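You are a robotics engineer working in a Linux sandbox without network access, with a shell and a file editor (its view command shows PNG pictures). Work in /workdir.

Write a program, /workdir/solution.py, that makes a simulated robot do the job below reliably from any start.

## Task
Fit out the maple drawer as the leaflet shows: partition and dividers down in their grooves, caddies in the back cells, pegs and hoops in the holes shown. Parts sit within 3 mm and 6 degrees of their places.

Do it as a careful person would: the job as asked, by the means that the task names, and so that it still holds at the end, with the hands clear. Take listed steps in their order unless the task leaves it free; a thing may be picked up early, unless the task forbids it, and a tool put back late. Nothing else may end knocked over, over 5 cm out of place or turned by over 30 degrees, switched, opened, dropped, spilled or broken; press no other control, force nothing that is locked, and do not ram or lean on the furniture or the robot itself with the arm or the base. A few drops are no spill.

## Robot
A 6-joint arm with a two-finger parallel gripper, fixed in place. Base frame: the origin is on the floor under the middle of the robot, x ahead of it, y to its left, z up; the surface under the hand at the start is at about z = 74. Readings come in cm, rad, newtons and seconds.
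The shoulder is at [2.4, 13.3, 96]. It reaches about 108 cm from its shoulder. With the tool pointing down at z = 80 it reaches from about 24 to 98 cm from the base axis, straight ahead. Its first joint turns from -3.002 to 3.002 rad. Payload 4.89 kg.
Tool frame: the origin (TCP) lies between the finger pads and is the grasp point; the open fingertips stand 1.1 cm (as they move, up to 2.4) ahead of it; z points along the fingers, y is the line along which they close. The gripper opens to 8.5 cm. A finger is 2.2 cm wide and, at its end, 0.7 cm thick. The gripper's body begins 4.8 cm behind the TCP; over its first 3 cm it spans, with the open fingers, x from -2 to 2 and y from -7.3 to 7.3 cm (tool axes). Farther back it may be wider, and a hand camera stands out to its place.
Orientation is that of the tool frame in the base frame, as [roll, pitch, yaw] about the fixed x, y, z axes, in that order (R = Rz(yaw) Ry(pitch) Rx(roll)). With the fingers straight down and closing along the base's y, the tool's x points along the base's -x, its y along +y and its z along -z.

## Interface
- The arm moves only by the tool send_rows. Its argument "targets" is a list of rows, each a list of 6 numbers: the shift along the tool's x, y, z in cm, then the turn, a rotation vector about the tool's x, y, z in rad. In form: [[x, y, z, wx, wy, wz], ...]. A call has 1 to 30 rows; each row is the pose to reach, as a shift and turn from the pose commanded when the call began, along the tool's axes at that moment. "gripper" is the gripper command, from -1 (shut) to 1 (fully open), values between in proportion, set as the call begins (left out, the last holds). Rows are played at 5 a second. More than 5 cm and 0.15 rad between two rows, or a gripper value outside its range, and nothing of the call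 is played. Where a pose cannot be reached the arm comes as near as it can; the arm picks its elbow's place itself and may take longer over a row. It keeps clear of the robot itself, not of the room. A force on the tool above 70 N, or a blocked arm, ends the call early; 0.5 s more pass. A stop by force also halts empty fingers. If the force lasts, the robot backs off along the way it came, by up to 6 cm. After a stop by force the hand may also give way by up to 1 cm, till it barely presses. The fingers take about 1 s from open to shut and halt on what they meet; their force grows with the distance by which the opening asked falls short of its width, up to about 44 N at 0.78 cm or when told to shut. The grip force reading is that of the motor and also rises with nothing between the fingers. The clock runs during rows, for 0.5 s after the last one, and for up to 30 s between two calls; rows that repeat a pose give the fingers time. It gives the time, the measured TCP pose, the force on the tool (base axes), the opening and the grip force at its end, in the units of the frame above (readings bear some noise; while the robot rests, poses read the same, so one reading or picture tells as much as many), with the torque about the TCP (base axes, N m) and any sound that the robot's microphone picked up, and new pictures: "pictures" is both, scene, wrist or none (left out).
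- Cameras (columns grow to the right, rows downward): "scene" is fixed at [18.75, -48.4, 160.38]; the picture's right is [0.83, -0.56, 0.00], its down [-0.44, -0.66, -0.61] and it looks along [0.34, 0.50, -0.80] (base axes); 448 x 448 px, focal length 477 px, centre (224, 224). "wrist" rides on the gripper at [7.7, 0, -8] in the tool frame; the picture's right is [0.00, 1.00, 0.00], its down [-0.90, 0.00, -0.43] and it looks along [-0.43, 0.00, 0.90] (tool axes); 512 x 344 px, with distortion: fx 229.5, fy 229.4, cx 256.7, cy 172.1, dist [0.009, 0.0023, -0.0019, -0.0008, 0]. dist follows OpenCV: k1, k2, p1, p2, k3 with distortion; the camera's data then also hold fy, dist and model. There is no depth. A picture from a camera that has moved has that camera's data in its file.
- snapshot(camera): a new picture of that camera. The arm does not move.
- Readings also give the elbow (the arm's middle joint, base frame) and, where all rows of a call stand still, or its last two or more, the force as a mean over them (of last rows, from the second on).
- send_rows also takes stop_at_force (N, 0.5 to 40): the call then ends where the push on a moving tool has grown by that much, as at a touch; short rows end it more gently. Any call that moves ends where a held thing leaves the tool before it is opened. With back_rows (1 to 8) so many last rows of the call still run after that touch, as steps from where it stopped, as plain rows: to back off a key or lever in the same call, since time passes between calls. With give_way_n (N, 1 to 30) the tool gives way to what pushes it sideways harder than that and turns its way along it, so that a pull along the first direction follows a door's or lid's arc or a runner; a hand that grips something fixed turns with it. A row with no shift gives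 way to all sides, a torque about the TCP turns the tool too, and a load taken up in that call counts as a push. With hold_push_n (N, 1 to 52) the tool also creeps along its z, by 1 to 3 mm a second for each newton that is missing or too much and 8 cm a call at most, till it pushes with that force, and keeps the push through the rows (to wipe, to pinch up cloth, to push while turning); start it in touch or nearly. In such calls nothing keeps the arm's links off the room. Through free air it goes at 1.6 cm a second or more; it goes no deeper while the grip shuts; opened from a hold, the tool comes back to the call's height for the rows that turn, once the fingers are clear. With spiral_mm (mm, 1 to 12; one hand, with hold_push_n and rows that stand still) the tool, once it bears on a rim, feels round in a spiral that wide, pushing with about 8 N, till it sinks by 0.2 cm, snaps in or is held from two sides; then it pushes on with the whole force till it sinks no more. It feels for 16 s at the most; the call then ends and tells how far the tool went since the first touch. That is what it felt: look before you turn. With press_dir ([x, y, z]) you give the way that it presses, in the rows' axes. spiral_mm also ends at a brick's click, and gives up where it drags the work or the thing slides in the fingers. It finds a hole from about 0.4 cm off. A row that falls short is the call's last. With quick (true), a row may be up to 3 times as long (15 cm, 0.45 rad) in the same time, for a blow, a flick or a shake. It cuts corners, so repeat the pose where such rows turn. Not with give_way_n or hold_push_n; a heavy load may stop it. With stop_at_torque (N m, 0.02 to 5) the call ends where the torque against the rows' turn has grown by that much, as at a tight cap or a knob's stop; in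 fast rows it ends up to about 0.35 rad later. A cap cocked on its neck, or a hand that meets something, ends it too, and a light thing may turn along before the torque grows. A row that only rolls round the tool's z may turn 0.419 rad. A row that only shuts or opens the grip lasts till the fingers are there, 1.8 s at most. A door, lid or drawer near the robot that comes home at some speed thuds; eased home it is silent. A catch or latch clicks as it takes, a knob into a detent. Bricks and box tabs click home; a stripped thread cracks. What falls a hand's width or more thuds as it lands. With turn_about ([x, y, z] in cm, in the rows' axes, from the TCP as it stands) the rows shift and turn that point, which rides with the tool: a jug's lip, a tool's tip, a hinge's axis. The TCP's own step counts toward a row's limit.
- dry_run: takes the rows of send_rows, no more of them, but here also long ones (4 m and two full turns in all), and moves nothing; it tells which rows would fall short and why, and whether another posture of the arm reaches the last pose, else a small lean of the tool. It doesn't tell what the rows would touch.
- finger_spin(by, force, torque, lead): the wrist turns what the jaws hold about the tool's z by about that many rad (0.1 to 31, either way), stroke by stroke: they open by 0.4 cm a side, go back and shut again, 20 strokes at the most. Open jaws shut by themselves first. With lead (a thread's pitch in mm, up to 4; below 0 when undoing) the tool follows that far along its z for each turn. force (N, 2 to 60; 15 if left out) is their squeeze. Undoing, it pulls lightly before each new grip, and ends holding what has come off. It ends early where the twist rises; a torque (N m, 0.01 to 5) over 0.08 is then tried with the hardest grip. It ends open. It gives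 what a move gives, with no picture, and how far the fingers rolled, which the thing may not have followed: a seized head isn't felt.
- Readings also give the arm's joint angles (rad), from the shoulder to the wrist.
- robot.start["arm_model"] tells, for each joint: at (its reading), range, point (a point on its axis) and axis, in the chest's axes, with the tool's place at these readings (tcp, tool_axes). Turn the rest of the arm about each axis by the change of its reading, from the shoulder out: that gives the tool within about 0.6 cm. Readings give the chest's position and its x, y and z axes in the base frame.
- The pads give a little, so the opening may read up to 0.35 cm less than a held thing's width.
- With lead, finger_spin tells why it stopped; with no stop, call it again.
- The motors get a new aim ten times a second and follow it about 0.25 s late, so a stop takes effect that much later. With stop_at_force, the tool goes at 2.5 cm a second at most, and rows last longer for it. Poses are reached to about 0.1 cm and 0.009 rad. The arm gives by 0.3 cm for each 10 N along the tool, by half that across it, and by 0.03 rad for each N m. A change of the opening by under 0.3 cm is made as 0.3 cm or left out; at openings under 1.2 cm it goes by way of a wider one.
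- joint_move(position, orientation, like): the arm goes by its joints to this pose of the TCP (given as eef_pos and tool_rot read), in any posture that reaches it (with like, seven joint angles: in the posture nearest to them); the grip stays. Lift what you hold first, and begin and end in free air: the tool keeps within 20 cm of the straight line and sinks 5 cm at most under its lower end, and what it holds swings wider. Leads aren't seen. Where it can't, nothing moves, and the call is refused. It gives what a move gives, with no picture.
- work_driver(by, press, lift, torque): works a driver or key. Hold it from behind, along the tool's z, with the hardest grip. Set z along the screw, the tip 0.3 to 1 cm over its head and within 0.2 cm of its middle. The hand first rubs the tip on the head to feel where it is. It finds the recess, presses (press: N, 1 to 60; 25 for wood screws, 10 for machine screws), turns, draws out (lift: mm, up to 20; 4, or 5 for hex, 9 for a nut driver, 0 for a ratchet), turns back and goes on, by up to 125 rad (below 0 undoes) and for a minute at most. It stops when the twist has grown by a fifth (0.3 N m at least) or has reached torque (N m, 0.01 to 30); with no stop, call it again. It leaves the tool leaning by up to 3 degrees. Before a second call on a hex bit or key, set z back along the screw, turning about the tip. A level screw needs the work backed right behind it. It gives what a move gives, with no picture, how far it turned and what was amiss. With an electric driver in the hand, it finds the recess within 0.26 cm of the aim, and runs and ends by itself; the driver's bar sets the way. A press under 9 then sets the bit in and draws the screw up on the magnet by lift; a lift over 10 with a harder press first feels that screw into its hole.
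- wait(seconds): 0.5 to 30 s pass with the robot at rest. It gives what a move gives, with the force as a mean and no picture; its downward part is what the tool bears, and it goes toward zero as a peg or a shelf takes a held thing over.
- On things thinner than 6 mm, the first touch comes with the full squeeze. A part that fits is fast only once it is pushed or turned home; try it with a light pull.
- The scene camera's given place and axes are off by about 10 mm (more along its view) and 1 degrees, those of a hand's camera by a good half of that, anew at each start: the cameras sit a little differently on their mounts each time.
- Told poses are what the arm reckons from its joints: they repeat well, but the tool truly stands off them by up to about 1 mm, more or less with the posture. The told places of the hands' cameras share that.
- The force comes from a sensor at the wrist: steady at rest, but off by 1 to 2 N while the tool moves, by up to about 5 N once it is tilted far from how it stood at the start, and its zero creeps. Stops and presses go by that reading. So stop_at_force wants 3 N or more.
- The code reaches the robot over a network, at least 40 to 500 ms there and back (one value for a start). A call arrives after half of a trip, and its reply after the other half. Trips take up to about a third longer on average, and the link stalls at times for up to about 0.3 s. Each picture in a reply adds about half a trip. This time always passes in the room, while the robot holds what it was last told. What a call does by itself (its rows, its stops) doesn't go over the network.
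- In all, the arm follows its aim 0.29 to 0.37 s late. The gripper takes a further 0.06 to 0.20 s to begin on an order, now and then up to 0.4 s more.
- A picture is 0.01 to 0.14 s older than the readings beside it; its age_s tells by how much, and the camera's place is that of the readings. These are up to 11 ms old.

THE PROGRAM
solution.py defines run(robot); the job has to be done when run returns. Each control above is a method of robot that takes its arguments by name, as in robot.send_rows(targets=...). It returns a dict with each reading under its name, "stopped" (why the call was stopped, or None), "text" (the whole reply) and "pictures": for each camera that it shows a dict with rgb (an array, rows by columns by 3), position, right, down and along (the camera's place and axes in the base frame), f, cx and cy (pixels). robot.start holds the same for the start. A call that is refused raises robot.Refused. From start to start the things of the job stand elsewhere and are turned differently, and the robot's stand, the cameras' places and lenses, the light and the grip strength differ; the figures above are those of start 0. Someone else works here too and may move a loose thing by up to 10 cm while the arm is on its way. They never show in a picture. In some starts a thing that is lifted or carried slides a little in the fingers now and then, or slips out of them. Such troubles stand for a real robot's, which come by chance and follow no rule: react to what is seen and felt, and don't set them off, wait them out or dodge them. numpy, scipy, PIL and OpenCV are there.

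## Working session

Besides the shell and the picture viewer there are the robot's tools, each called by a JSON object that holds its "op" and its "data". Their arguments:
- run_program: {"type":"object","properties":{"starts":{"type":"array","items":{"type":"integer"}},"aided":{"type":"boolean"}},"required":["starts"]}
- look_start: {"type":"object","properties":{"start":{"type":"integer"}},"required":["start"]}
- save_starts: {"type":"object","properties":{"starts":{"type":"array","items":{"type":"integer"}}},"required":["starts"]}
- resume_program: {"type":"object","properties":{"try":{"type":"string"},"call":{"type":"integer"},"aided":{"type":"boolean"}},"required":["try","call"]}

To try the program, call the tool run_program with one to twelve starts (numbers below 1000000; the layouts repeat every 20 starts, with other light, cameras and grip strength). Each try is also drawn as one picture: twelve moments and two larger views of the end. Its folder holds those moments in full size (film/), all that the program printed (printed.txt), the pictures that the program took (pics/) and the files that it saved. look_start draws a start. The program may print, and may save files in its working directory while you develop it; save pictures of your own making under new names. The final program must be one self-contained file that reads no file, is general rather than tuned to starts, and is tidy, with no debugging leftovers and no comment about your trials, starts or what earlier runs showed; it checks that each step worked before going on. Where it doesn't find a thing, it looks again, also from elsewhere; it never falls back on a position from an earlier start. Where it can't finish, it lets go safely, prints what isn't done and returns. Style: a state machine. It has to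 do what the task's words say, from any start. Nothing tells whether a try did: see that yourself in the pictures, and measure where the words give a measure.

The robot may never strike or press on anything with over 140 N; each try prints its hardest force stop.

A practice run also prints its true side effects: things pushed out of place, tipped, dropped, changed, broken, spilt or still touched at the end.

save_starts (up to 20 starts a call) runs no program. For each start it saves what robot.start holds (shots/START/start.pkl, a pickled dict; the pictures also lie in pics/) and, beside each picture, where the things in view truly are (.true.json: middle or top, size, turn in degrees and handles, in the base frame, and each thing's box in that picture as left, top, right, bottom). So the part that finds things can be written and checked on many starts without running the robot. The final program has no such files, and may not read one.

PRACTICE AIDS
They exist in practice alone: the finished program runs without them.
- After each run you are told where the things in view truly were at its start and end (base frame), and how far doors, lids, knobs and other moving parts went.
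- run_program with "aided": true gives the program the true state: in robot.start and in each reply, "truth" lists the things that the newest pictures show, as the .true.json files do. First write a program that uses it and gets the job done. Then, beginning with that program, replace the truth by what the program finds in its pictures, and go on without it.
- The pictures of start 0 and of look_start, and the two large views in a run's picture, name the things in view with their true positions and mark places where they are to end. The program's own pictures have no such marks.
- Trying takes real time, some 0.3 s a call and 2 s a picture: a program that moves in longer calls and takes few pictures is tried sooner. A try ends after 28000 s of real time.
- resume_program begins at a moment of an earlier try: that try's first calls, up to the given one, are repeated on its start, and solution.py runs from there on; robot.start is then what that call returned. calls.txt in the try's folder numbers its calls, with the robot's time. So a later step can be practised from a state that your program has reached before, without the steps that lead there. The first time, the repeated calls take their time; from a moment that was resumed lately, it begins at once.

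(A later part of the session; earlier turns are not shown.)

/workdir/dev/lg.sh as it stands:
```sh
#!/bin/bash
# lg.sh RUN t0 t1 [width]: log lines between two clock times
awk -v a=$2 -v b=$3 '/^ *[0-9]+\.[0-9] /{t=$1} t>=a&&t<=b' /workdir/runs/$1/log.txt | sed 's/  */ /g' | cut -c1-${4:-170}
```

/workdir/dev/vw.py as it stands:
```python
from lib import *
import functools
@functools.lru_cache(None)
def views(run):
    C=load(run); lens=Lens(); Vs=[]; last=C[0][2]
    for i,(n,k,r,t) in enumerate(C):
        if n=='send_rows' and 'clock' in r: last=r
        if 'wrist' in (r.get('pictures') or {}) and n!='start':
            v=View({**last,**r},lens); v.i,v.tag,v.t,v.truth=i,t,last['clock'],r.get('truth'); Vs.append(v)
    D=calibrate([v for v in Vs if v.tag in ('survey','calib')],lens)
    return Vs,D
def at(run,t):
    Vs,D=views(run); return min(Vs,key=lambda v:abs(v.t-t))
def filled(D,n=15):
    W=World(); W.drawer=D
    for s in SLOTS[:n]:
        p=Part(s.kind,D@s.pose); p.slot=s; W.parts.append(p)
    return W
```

```bash
cd /workdir/dev; export OMP_NUM_THREADS=1 OPENBLAS_NUM_THREADS=1; cat v8.py; python v8.py 021_start142 1055 1060 1145 1155 1160 1195 1206 1210 1215; dev=1; ./lg.sh 021_start142 1139 1222 190 | grep "drawer edges\|carry\|LOSE"; grep -n "" ../runs/021_start142/calls.txt | awk -F'[ :]+' '$0 ~ /11(4[0-9])\.|119[0-9]\./' | cut -c1-260 | head -30
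```

```text
from vw import *
run=sys.argv[1]; ts=[float(t) for t in sys.argv[2:]]
Vs,D=views(run)
print([(round(v.t),v.tag[:2]) for v in Vs if min(ts)-5<v.t<max(ts)+5])
sheet([overlay(at(run,t),[],sc=1,text='%.0f %s'%(at(run,t).t,at(run,t).tag),gain=1.3) for t in ts],2)
[(1052, 'se'), (1057, 'se'), (1062, 'se'), (1068, 'se'), (1090, 'ap'), (1095, 'gr'), (1103, 'al'), (1107, 'al'), (1115, 're'), (1139, 'ap'), (1145, 'gr'), (1154, 'se'), (1160, 'se'), (1165, 'se'), (1170, 'se'), (1191, 'ap'), (1196, 'gr'), (1204, 'se'), (1210, 'se'), (1215, 'se')]
1148.1 carry peg [59.98 5.88 82.89] w 2.0
 LOSE [60.19 5.93 84.98] stopped in row 2: the held thing left the tool; the commanded pose is now the measured one None
 drawer edges [ 0.45 0.33 -4.51] sup 0.88 n 1359 [18, 18, 19, 18] [ 0. -0. -0.76]
1198.4 carry peg [59.98 7.42 82.43] w 1.92
 LOSE [60.18 7.62 90.37] stopped in row 2: the held thing left the tool; the commanded pose is now the measured one None
 drawer edges [ -0.31 -0.04 -22.83] sup 0.52 n 1394 [0, 0, 0, 0] 
552:552 1142.6 s send_rows
553:553 1145.1 s send_rows
554:554 1145.5 s snapshot
555:555 1148.1 s send_rows
556:556 1149.5 s send_rows
565:565 1190.7 s send_rows
566:566 1191.0 s snapshot
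567:567 1193.2 s send_rows
568:568 1195.5 s send_rows
569:569 1195.9 s snapshot
570:570 1198.4 s send_rows
571:571 1199.7 s send_rows
```

View /workdir/dev/t.png

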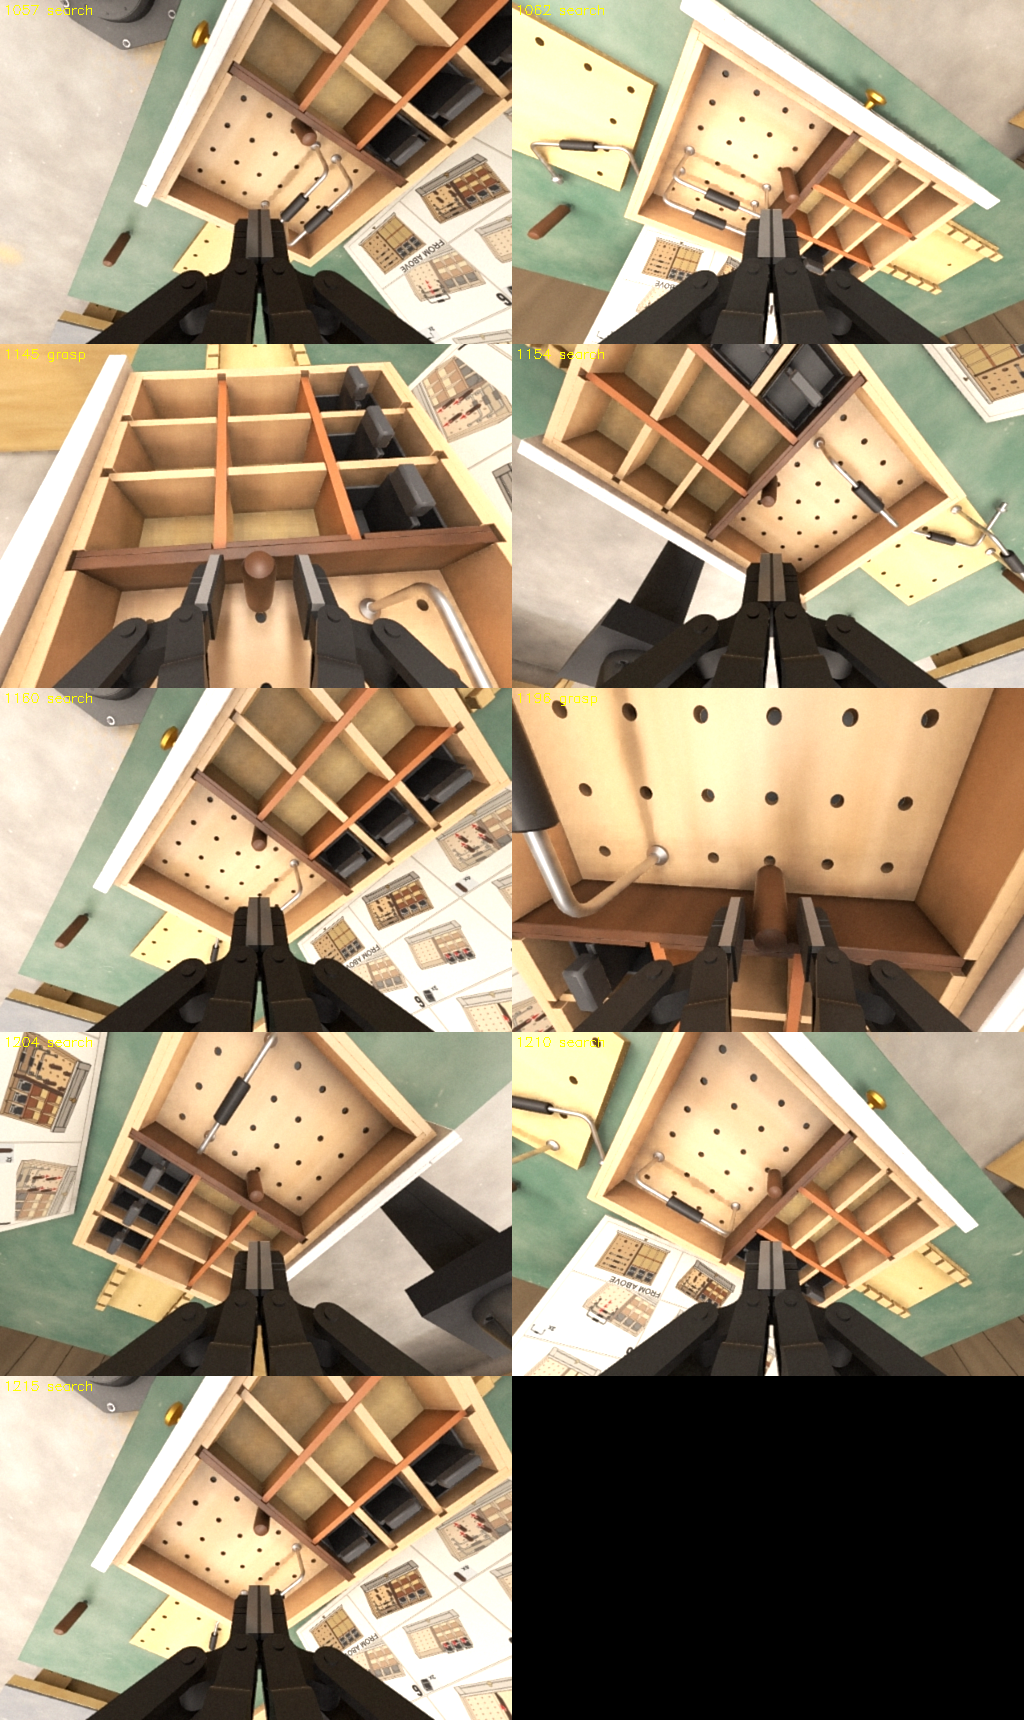

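```bash
cd /workdir; cat runs/01[5-9]*/log.txt runs/02*/log.txt | grep "drawer edges" | sed 's/.*sup \([0-9.]*\) n \([0-9]*\).*/\1 \2/' | awk '{b=int($1*20)/20; k=($2>400)?"multi":($2>40?"single":"few"); c[k" "b]++} END{for(i in c) print i, c[i]}' | sort; dev/lg.sh 021_start146 395 1400 150 | grep -v "sits\| or sup\|track board\|track leaflet\|drawer edges\|^ track peg\|^ track caddy\|^ off\|centre\|^ chose 0$" | cut -c1-170 | head -200
```

```text
few 0 108
few 0.05 5
few 0.1 4
few 0.15 1
few 0.2 5
few 0.25 3
few 0.3 1
few 0.35 5
few 0.4 7
few 0.45 2
few 0.5 2
few 0.55 8
few 0.6 7
few 0.65 6
few 0.7 2
few 0.75 5
few 0.8 9
few 0.85 7
few 0.9 19
few 0.95 7
multi 0.35 1
multi 0.5 2
multi 0.55 2
multi 0.65 3
multi 0.7 9
multi 0.75 30
multi 0.8 103
multi 0.85 204
multi 0.9 28
single 0.1 1
single 0.15 1
single 0.35 1
single 0.4 1
single 0.6 2
single 0.65 26
single 0.7 27
single 0.75 138
single 0.8 399
single 0.85 707
single 0.9 541
single 0.95 96
single 1 1
 399.5 carry hoop [ 60.98 -24.02 83.77] w 1.44
 DROPPED hoop [69.44 -4.62 95.22] 4 6
 LOSE [69.44 -4.62 95.22] None None
 407.0 search hoop [69.44 -4.62 95.22] w 0.0
 track hoop sup 0.66 col 0.89 n 613 step [ 0.01 0.16 -0.02] 0.015 err [-0.07 -0.05 -0.09]
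 track hoop sup 0.23 col -1.00 n 822 step [-0.47 -0.02 -0.01] 0.019 err [ 0.54 0.03 -0.08]
 find hoop False 0.39,0.81/1.0
 find hoop False 0.38,0.80/1.0
 find hoop True 0.66,0.90/0.2* 0.66,0.89/0.2* 0.62,0.80/0.1* 0.35,0.78/2.2*
 find hoop True 0.64,0.80/0.1* 0.35,0.78/2.2*
 426.0 choose hoop [ 68.97 -13.35 98.92] w 0.0
 chose 1 [ 64.83 -24.13 79.21] [0. 0.27 0.96] True
 426.0 approach hoop [ 68.97 -13.35 98.92] w 0.0
 plan cost 0.79 grip [0. 0. 1.02] lean 0.27 open 3.4299999999999997 roll -2.23
 track hoop sup 0.59 col 0.97 n 164 step [-0.02 -0.02 -0.09] 0.007 err [-0.08 -0.03 0.03]
 439.8 grasp hoop [ 61.83 -24.09 90.05] w 3.39
 at pick [ 0.02 -0.01 -0.01 -3.02 0.4 -1.75] 
 track hoop sup 0.68 col 0.53 n 148 step [0. 0.02 0.01] 0.005 err [-0.08 0.01 0.03]
 closed 1.44 step [ 0. -0.01 -0.02 -0.01 -0. -0. ]
 446.7 carry hoop [ 63.59 -24.11 83.69] w 1.44
 451.5 align hoop [71.16 -0.72 94.97] w 1.44
 held hoop *0.59 [-0.03 0.03 0.12 1.71] 0.54 [ 0.05 0.02 -0. -0.73] 0.58 [-0.03 -0.05 0.15 0.69] 0.70 [-0.27 0.03 0.23 29.82] err [-0.07 0.02 -0.05]
 held hoop *0.61 [-0.17 -0. 0.04 22.45] 0.54 [ 0.03 0. -0. -0.99] 0.51 [-0. 0.01 0.04 1.11] 0.65 [-0.22 0.01 0.11 28.76] err [-0.01 0.04 -0.08]
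 held hoop *0.69 [-0.06 0.02 0.08 6.81] 0.62 [ 0.01 0.02 0. -0.75] 0.62 [-0.02 0.02 0.09 0.93] 0.68 [-0.07 0.02 0.09 7.82] err [-0.05 -0.02 -0.1 ]
 458.5 insert hoop [71.08 -0.95 86.74] w 1.41
 down 0.58 [-0.01 -0.06] [ 1.3 -2. -1.3] [-0.16, -0.12, 0.03] stopped in row 5: the force on the tool changed by
 searched 0.56 [ 0.01 -0.07] [ 1.2 -1.5 1.9] [-0.14, -0.19, -0.06] 
 down 0.52 [ 0.06 -0.11] [ 0.5 -1.3 -0.3] [-0.07, -0.15, -0.03] stopped in row 3: the force on the tool changed by
 searched -0.46 [0.34 0.12] [-0.02 0.65 7.29] [0.05, -0.12, 0.15] 
 down -0.46 [0.34 0.12] [-0.2 2.6 8.7] [-0.02, -0.1, 0.13] 
 486.1 release hoop [71.45 -0.82 84.25] w 1.41
 490.9 choose hoop [71.72 -0.81 91.31] w 2.43
 chose 0 [ 65.71 -12.76 80.22] [-0.16 -0.78 0.61] True
 490.9 approach hoop [71.72 -0.81 91.31] w 2.43
 plan cost 0.37 grip [0. 0. 1.02] lean 0.00 open 3.4299999999999997 roll -2.11
 track hoop sup 0.60 col 0.98 n 146 step [-0.05 0.02 -0. ] 0.011 err [-0.11 -0.03 -0.09]
 495.5 grasp hoop [ 70.88 -24.03 90.01] w 3.45
 at pick [-0.04 -0.07 -0.1 -2.65 -5.85 -5.73] 
 track hoop sup 0.56 col -0.61 n 131 step [ 0.04 0.03 -0. ] 0.001 err [-0.08 0. -0.1 ]
 closed 1.44 step [-0.07 -0.11 -0.09 -0. -0.01 -0.01]
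 502.0 carry hoop [ 70.81 -23.98 83.62] w 1.44
 506.0 align hoop [ 65.85 -24.01 95.04] w 1.44
 held hoop *0.63 [ 0.02 -0.04 0.01 2.17] 0.64 [ 0.12 -0.06 -0. -1.21] 0.60 [ 0.08 -0.08 0.08 0.84] err [-0.06 0.01 -0.09]
 held hoop *0.58 [-0. -0.04 -0. 0.11] 0.54 [ 0.03 -0.04 -0. -1.71] 0.51 [-0. -0.07 0.25 0.29] err [ 0.03 -0.04 -0.07]
 510.1 insert hoop [ 65.84 -24.09 85.66] w 1.44
 down -0.04 [ 0.03 -0.04] [ 0.7 -0.2 0.8] [0.01, -0.05, -0.04] stopped in row 6: the force on the tool changed by
 513.7 release hoop [ 65.82 -24.11 83.62] w 1.41
 track hoop sup 0.54 col 0.89 n 163 step [-0.09 -0.07 -0. ] 0.005 err [-0.08 -0.09 -0.07]
 517.9 choose hoop [ 65.86 -24.07 91.08] w 2.43
 chose 1 [ 65.71 -12.76 80.22] [-0.16 -0.78 0.61] True [ 65.82 -24.09 79.03] [-0. 0. 1.] True
 517.9 approach hoop [ 65.86 -24.07 91.08] w 2.43
 plan cost 2.64 grip [ 0. -0.3 0.98] lean 0.62 open 3.4299999999999997 roll 0.81
 track hoop sup 0.13 col -1.00 n 220 step [ 0. -0. 0.02] 0.005 err [-0.18 -0.05 0.05]
 LOSE [ 58.42 -12.89 88.59] None None
 527.0 search hoop [ 58.42 -12.89 88.59] w 3.45
 track hoop sup 0.62 col 0.84 n 742 step [-0.02 0. -0.01] 0.001 err [-0.1 -0.08 -0.08]
 find hoop True 0.55,0.44/0.2*
 547.7 choose hoop [ 66.98 -16.95 102.13] w 3.45
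 chose 1 [ 66.59 -14.7 79.01] [ 0.44 -0.89 -0.09] True [ 65.8 -24.08 79.02] [-0. 0. 1.] True
 547.7 approach hoop [ 66.98 -16.95 102.13] w 3.45
 plan cost 6.82 grip [ 0. -0.58 0.85] lean 1.12 open 3.4299999999999997 roll 0.18
 track hoop sup 0.62 col 0.11 n 229 step [ 0.02 -0.03 0.02] 0.012 err [-0.2 -0.11 -0.01]
 566.1 grasp hoop [ 58.65 -21.38 81.94] w 3.45
 at pick [-0.03 0.03 0.03 0.8 0.1 -1.97] 
 track hoop sup 0.67 col -0.57 n 203 step [ 0.02 -0.02 -0.03] 0.004 err [-0.19 -0.12 -0.04]
 closed 1.47 step [-0.08 0.02 0.04 0. 0. -0. ]
 573.0 carry hoop [ 62.71 -17.2 79.2 ] w 1.47
 583.3 align hoop [66.49 -0.73 93.47] w 1.44
 held hoop 0.29 [ 0.06 0.03 0.11 -2.63] 0.31 [ 0.61 -0.06 -0.1 -2.6 ] *0.43 [0.16 0.33 0.72 8.11] 0.41 [-0.08 0.52 0.71 30.75] err [ 0.05 -0.03 -0.7 ]
 held hoop 0.21 [0.01 0.04 0.09 3.95] 0.33 [-0.56 -0.15 -0. 0.17] 0.23 [-0.07 0.89 1.43 -3.7 ] *0.48 [-0.11 -0.39 -0.58 26.57] err [-0.14 -0.05 0.01]
 held hoop *0.43 [-0.03 -0.04 0.02 0.63] 0.26 [-0.17 -0.04 0.02 4.48] 0.41 [-0.01 0.13 0.13 0.92] 0.44 [-0.04 -0.03 0.05 2.04] err [-0.13 -0. 0.07]
 590.0 insert hoop [66.4 -0.76 86.62] w 1.44
 down 1.17 [0.03 0.01] [ 0.4 -0.1 -0.2] [0.18, -0.4, 0.03] stopped in row 3: the force on the tool changed by
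 searched 1.14 [0. 0.05] [0.4 2.1 2.3] [0.14, -0.46, 0.0] 
 down 1.15 [-0.02 0.05] [ 0.4 0.9 -0.7] [0.11, -0.42, -0.03] stopped in row 3: the force on the tool changed by
 searched 0.90 [-0.14 -0.3 ] [-0.95 0.25 4.97] [0.25, -0.46, -0.05] 
 down 0.89 [-0.17 -0.3 ] [ 0.1 -0.1 -0.3] [0.16, -0.31, 0.01] stopped in row 3: the force on the tool changed by
 searched 0.87 [-0.19 -0.26] [-0.6 1.9 2.5] [0.08, -0.32, 0.12] 
 down 0.86 [-0.2 -0.24] [-0.4 0.4 -1. ] [0.01, -0.26, 0.03] stopped in row 3: the force on the tool changed by
 623.9 align hoop [66.17 -1.03 88.33] w 1.44
 held hoop *0.23 [0. 0.15 0.01 0.43] 0.25 [ 0.25 -0.15 0.04 0.1 ] 0.24 [0. 0.15 0.19 3.17] err [-0.82 0.12 -0.12]
 held hoop *0.17 [-0. 0.01 0.03 5.26] 0.21 [ 0.25 -0.04 -0.04 -1.65] 0.22 [-0. 0.15 0.2 1.58] err [-0.17 -0.05 -0.11]
 625.9 insert hoop [66.58 -0.82 86.4 ] w 1.44
 down 1.17 [0.02 0.01] [-0.4 0. -2.5] [0.05, -0.25, 0.07] stopped in row 3: the force on the tool changed by
 searched 1.09 [-0.05 0.06] [-0.4 0.9 0.5] [0.14, -0.22, 0.05] 
 down 1.06 [ 0.02 -0.03] [ 0.6 0.4 -0.5] [0.13, -0.29, 0.03] stopped in row 3: the force on the tool changed by
 searched 0.91 [-0.11 0.15] [-0.46 0.47 5.05] [-0.04, -0.2, -0.03] 
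 down 0.89 [-0.07 0.17] [ 1. 0.7 -0.7] [-0.05, -0.36, 0.0] stopped in row 3: the force on the tool changed by
 searched 0.87 [-0.06 0.43] [0.6 2.6 2.9] [-0.08, -0.33, 0.09] 
 down 0.87 [-0.02 0.43] [ 1. 0.5 -0.6] [0.08, -0.3, 0.02] stopped in row 3: the force on the tool changed by
 659.2 carry hoop [66.49 -0.44 88.2 ] w 1.44
 663.9 align hoop [ 60.31 -24.28 95.01] w 1.44
 held hoop *0.33 [ 0.1 0.12 -0.12 9.81] 0.24 [ 0.59 0.12 -0.04 1.68] 0.31 [ 0.06 0.13 -0.04 0.81] 0.35 [-0.04 0.11 -0.16 74.55] err [-0.58 -0.14 -0.13
 held hoop *0.33 [-0.02 -0.01 -0.03 13.32] 0.20 [-0.21 0.01 0.1 0.96] 0.31 [ 0. 0.01 -0. 3.83] 0.38 [-0.07 -0.01 -0.06 30.06] err [-0.56 -0.14 -0.11]
 held hoop *0.31 [ 0. 0.02 0.01 10.11] 0.21 [ 0.3 0.03 -0.04 -1.17] 0.26 [0.04 0.12 0.07 3.59] 0.42 [-0.1 0.01 -0.04 68.03] err [-0.56 -0.11 -0.03]
 670.8 insert hoop [ 60.47 -24.07 85.7 ] w 1.44
 down 1.02 [-0.01 -0.03] [ 0.3 -0.3 -2. ] [0.07, -0.14, 0.11] stopped in row 4: the force on the tool changed by
 searched 0.95 [-0. 0.05] [0.8 1. 1. ] [0.0, -0.45, 0.11] 
 down 0.95 [0.02 0.03] [ 0.3 0.1 -1. ] [-0.01, -0.36, 0.04] stopped in row 2: the force on the tool changed by
 searched 0.77 [0.08 0.07] [-0.31 0.43 5.12] [0.1, -0.3, 0.24] 
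 down 0.77 [0.06 0.06] [-0.5 -0.1 -1. ] [0.03, -0.23, 0.09] stopped in row 3: the force on the tool changed by
 searched 0.75 [0.13 0.09] [-0.5 2.4 3. ] [0.05, -0.3, 0.05] 
 down 0.74 [0.04 0.08] [ 0.1 0.5 -1.7] [-0.02, -0.22, 0.04] stopped in row 3: the force on the tool changed by
 704.7 align hoop [ 60.63 -23.86 87.35] w 1.41
 held hoop 0.25 [-0. 0.03 -0.16 2.48] *0.45 [ 0.15 0.08 0.1 -4.38] 0.26 [ 0.06 0.16 0.13 -0.91] err [ 0.07 -0. -0.52]
 held hoop *0.43 [-0. 0.05 -0.03 -3.71] 0.27 [-0.21 0.04 -0.09 -0.42] 0.45 [-0.06 0.24 0.41 -1.27] err [ 0.08 -0.05 -0.48]
 708.4 insert hoop [ 60.34 -24. 85.82] w 1.41
 down -0.34 [ 0.02 -0.03] [ 0.1 0.2 -1.5] [0.01, -0.24, 0.05] stopped in row 6: the force on the tool changed by
 712.2 release hoop [ 60.37 -24.03 83.38] w 1.41
 track hoop sup 0.68 col 0.98 n 207 step [0.01 0.05 0. ] 0.015 err [-0.09 0.01 -0.07]
 716.2 choose hoop [ 56.38 -24.01 89.65] w 2.43
 chose 1 [ 60.91 -23.99 79.03] [-0. -0. 1.] True [ 65.8 -24.08 79.02] [-0. 0. 1.] True
 716.2 approach hoop [ 56.38 -24.01 89.65] w 2.43
 plan cost 0.37 grip [0. 0. 1.02] lean 0.00 open 3.4299999999999997 roll -2.19
 track hoop sup 0.63 col 0.94 n 148 step [-0.07 0. 0. ] 0.010 err [-0.16 0.02 -0.07]
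 719.7 grasp hoop [ 60.93 -23.98 90.26] w 3.45
 at pick [ 0. 0. -0.01 2.55 2.13 0.75] 
 track hoop sup 0.63 col -0.76 n 130 step [0.05 0.07 0. ] 0.012 err [-0.1 0.08 -0.07]
 closed 1.44 step [-0.07 -0.04 -0.01 0. 0. 0.01]
 726.5 carry hoop [ 60.85 -23.98 83.75] w 1.44
 731.2 align hoop [67.27 -0.74 95.15] w 1.44
 held hoop *0.63 [ 0.01 -0.04 0. 1.99] 0.64 [ 0.08 -0.07 0. -1.7 ] 0.61 [ 0.03 -0.07 0.16 0.6 ] err [-0.06 -0.01 -0.06]
 held hoop 0.30 [ 0. -0.02 0. 0.02] 0.35 [-0.31 -0.03 0. -0.1 ] *0.41 [-0.25 -0.06 0.25 -1.52] err [-0.18 -0.04 -0.34]
 held hoop *0.27 [ 0. 0.05 0. -0.06] 0.35 [-0.56 0.06 -0. 0.25] 0.33 [-0.11 0.09 0.43 -0.18] err [-0.27 0.02 -0.3 ]
 737.0 insert hoop [67.06 -0.97 86.86] w 1.44
 down 1.09 [ 0.03 -0.04] [ 0.8 0.6 -0.4] [-0.09, -0.03, -0.04] stopped in row 4: the force on the tool changed by
 searched 1.02 [0.01 0.04] [1.7 1.5 0.3] [-0.05, -0.06, -0.08] 
 down 1.01 [0.05 0.03] [1.2 0.8 0.4] [0.0, -0.13, -0.12] stopped in row 2: the force on the tool changed by
 searched 0.50 [-0.44 -0.23] [-0.43 1.42 7.27] [0.06, -0.07, 0.01] 
 down 0.50 [-0.39 -0.23] [0.4 0.5 1.5] [-0.03, 0.0, 0.0] stopped in row 3: the force on the tool changed by
 searched 0.49 [-0.35 -0.12] [0. 2.2 4. ] [-0.15, -0.09, 0.06] 
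 down 0.47 [-0.35 -0.15] [0.2 0.3 0.7] [-0.04, 0.03, -0.01] stopped in row 3: the force on the tool changed by
 768.2 release hoop [66.66 -1.13 85.2 ] w 1.44
 LOSE [66.61 -1.02 92.66] None None
 772.0 search hoop [66.61 -1.02 92.66] w 2.43
 track hoop sup 0.07 col -1.00 n 589 step [ 0.01 -0.3 -0. ] 0.008 err [-0.08 -0.39 -0.08]
 find hoop False 0.37,0.43/0.8
 find hoop False 0.36,0.32/0.8
 find hoop True 0.51,0.97/0.2* 0.54,0.86/0.0* 0.60,0.66/0.2* 0.60,0.66/0.2*
 find hoop True 0.57,0.88/0.0* 0.60,0.66/0.2* 0.60,0.66/0.2* 0.50,0.79/0.1*
 find hoop True 0.62,0.66/0.2* 0.61,0.66/0.2*
 790.5 choose hoop [ 70.42 1.55 102.17] w 2.43
 chose 1 [66.54 -0.92 80.88] [-0.45 0.86 0.26] False [70.8 1.09 80.96] [-0.14 -0.16 0.98] True
 790.5 approach hoop [ 70.42 1.55 102.17] w 2.43
 plan cost 11.92 grip [ 6.45 -1.76 -1.05] lean 0.70 open 1.7000000000000002 roll -0.50
 track hoop sup 0.59 col 0.94 n 219 step [ 0. 0.01 -0.02] 0.008 err [-0.11 -0.12 -0.06]
 810.9 grasp hoop [69.42 10.29 87.87] w 1.71
 at pick [-0.02 -0.02 -0.01 3.09 3.71 -1.72] 
 track hoop sup 0.41 col 0.74 n 144 step [-0. 0.03 -0.03] 0.006 err [-0.09 -0.09 -0.09]
 closed 0.6 step [-0.06 0.01 0.03 0.01 0. -0. ]
 818.3 carry hoop [66.98 6.87 82.87] w 0.6
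 832.1 align hoop [69.28 -7.15 99.24] w 0.6
 held hoop *0.41 [-0.11 0.01 0.05 5.59] 0.37 [ 0.38 0.01 0.05 -0.73] 0.49 [-0.35 -0.06 0.35 -0.3 ] 0.49 [-0.35 -0.07 0.36 -3.26] err [-0.11 -0.03 -0.1
 held hoop *0.22 [0.12 0. 0.13 1.67] 0.23 [ 0.23 0.08 -0.02 0.04] 0.15 [-1.14 -0.02 1.22 -0.06] 0.28 [ 0.52 -0.03 -0.11 200.2 ] err [ 0.18 -0.03 -1.23
 837.0 insert hoop [69.36 -7.15 84.69] w 0.6
 down 0.61 [0.01 0.01] [-0.1 0.2 -3.2] [0.0, -0.35, 0.07] stopped in row 5: the force on the tool changed by
 searched 0.44 [0.02 0.04] [ 0.3 -0.1 -2.9] [0.05, -0.37, 0.13] 
 down 0.11 [ 0.01 -0. ] [-0.3 -0.2 -3. ] [0.03, -0.31, 0.09] stopped in row 3: the force on the tool changed by
 845.7 release hoop [69.39 -7.13 82.71] w 0.6
 LOSE [63.69 -7.05 87.67] None None
 849.7 search hoop [63.69 -7.05 87.67] w 1.59
 track hoop sup 0.18 col -0.60 n 870 step [-0.01 0.02 0.01] 0.003 err [-0.05 0.01 0.02]
 track hoop sup 0.09 col -0.66 n 979 step [-0. -0. 0.01] 0.011 err [-0.16 -0.1 0.06]
 find hoop False 0.40,0.60/1.9 0.32,0.40/16.3
 find hoop False 0.40,0.38/1.9
 find hoop True 0.66,0.87/1.5* 0.56,0.88/1.9* 0.55,0.85/0.1* 0.58,0.76/0.2*
 find hoop True 0.58,0.76/0.2* 0.62,0.62/0.1* 0.62,0.61/0.1*
 find hoop True 0.62,0.62/0.1* 0.62,0.61/0.1*
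 869.5 choose hoop [ 73.26 -4.6 101.87] w 1.59
 chose 1 [72.24 -0.33 78.44] [-0.01 -0.24 0.97] True [72.92 -2.32 79.4 ] [ 0.39 0.92 -0.08] False
 869.5 approach hoop [ 73.26 -4.6 101.87] w 1.59
 plan cost 3.72 grip [ 0. -0.52 1.69] lean 0.06 open 3.4299999999999997 roll -1.62
 track hoop sup 0.38 col 0.91 n 142 step [-0. 0. -0.01] 0.010 err [ 1.83 -0.26 -1.17]
 884.9 grasp hoop [72.61 -0.51 90.32] w 3.39
 at pick [ 0.02 -0. 0.02 2.83 -1.69 0.14] 
 track hoop sup 0.45 col -0.71 n 132 step [ 0.01 0.01 -0.01] 0.008 err [ 1.81 -0.27 -1.17]
 closed 1.47 step [ 0. -0.02 0.02 -0. 0. 0. ]
 892.0 carry hoop [73. -0.48 83.8 ] w 1.47
 896.2 align hoop [70.61 -0.71 94.18] w 1.47
 held hoop *0.29 [ 0.09 -0.03 0.13 -15.03] 0.24 [ 0.66 -0.03 0.01 2.08] 0.36 [-0.09 0.03 0.24 2.82] 0.42 [ -0.09 -0.01 0.6 -86.32] err [ 2.22 -0.02 -0
 held hoop *0.29 [-0.09 -0.02 0.03 -0.74] 0.29 [-0.59 -0.06 0.02 -2.58] 0.27 [-0.12 0.07 0.12 3.71] 0.43 [ -0.24 0.1 0.49 -77.09] err [ 0.09 0.01 -1.2
 900.3 insert hoop [70.55 -0.68 87.37] w 1.47
 down -0.38 [ 0.05 -0.06] [1. 0.2 1.6] [-0.1, -0.01, 0.01] 
 904.3 release hoop [70.54 -0.77 84.95] w 1.44
 LOSE [68.29 -0.57 92.01] None None
 908.3 search hoop [68.29 -0.57 92.01] w 2.43
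 track hoop sup 0.38 col 0.72 n 980 step [ 0.02 -0.04 -0.02] 0.052 err [-0.12 -0.22 -0.07]
 track hoop sup 0.60 col 0.60 n 964 step [-0.01 -0. 0.02] 0.001 err [-0.09 -0.12 0.03]
 find hoop True 0.61,0.72/0.2* 0.61,0.72/0.2* 0.49,0.71/0.4*
 927.0 choose hoop [ 74.72 1.77 101.33] w 2.43
 chose 1 [68.35 0.07 79.72] [ 0.22 -0.97 -0.14] False
 chose 2 [68.35 0.07 79.72] [ 0.22 -0.97 -0.14] True
 927.0 approach hoop [ 74.72 1.77 101.33] w 2.43
 plan cost 3.64 grip [ 6.45 -1.9 -5.4 ] lean 0.26 open 2.6 roll -0.23
 track hoop sup 0.52 col 0.36 n 219 step [ 0. -0.02 -0. ] 0.010 err [-0.05 -0.14 0.08]
 956.8 grasp hoop [67.98 -4.37 89.49] w 2.43
 at pick [ 0.05 0.01 0.02 -0.82 3.72 -0.08] 
 track hoop sup 0.36 col 0.00 n 123 step [0.01 0.01 0.02] 0.004 err [-0.05 -0.13 0.09]
 closed 0.6 step [ 0.07 0.02 0.02 -0. -0. 0. ]
 963.4 carry hoop [67.14 -5.81 83.16] w 0.6
```

```bash
cd /workdir/dev; export OMP_NUM_THREADS=1 OPENBLAS_NUM_THREADS=1; python v8.py 021_start146 456 458 490 583 587 590 731 734 737 772
```

```text
[(452, 'al'), (456, 'al'), (458, 'al'), (491, 're'), (496, 'ap'), (500, 'gr'), (506, 'al'), (510, 'al'), (518, 're'), (527, 'ap'), (533, 'se'), (538, 'se'), (543, 'se'), (548, 'se'), (566, 'ap'), (570, 'gr'), (583, 'al'), (588, 'al'), (590, 'al'), (624, 'al'), (626, 'al'), (664, 'al'), (668, 'al'), (671, 'al'), (705, 'al'), (708, 'al'), (716, 're'), (720, 'ap'), (724, 'gr'), (731, 'al'), (735, 'al'), (737, 'al'), (772, 're'), (776, 'se')]
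```

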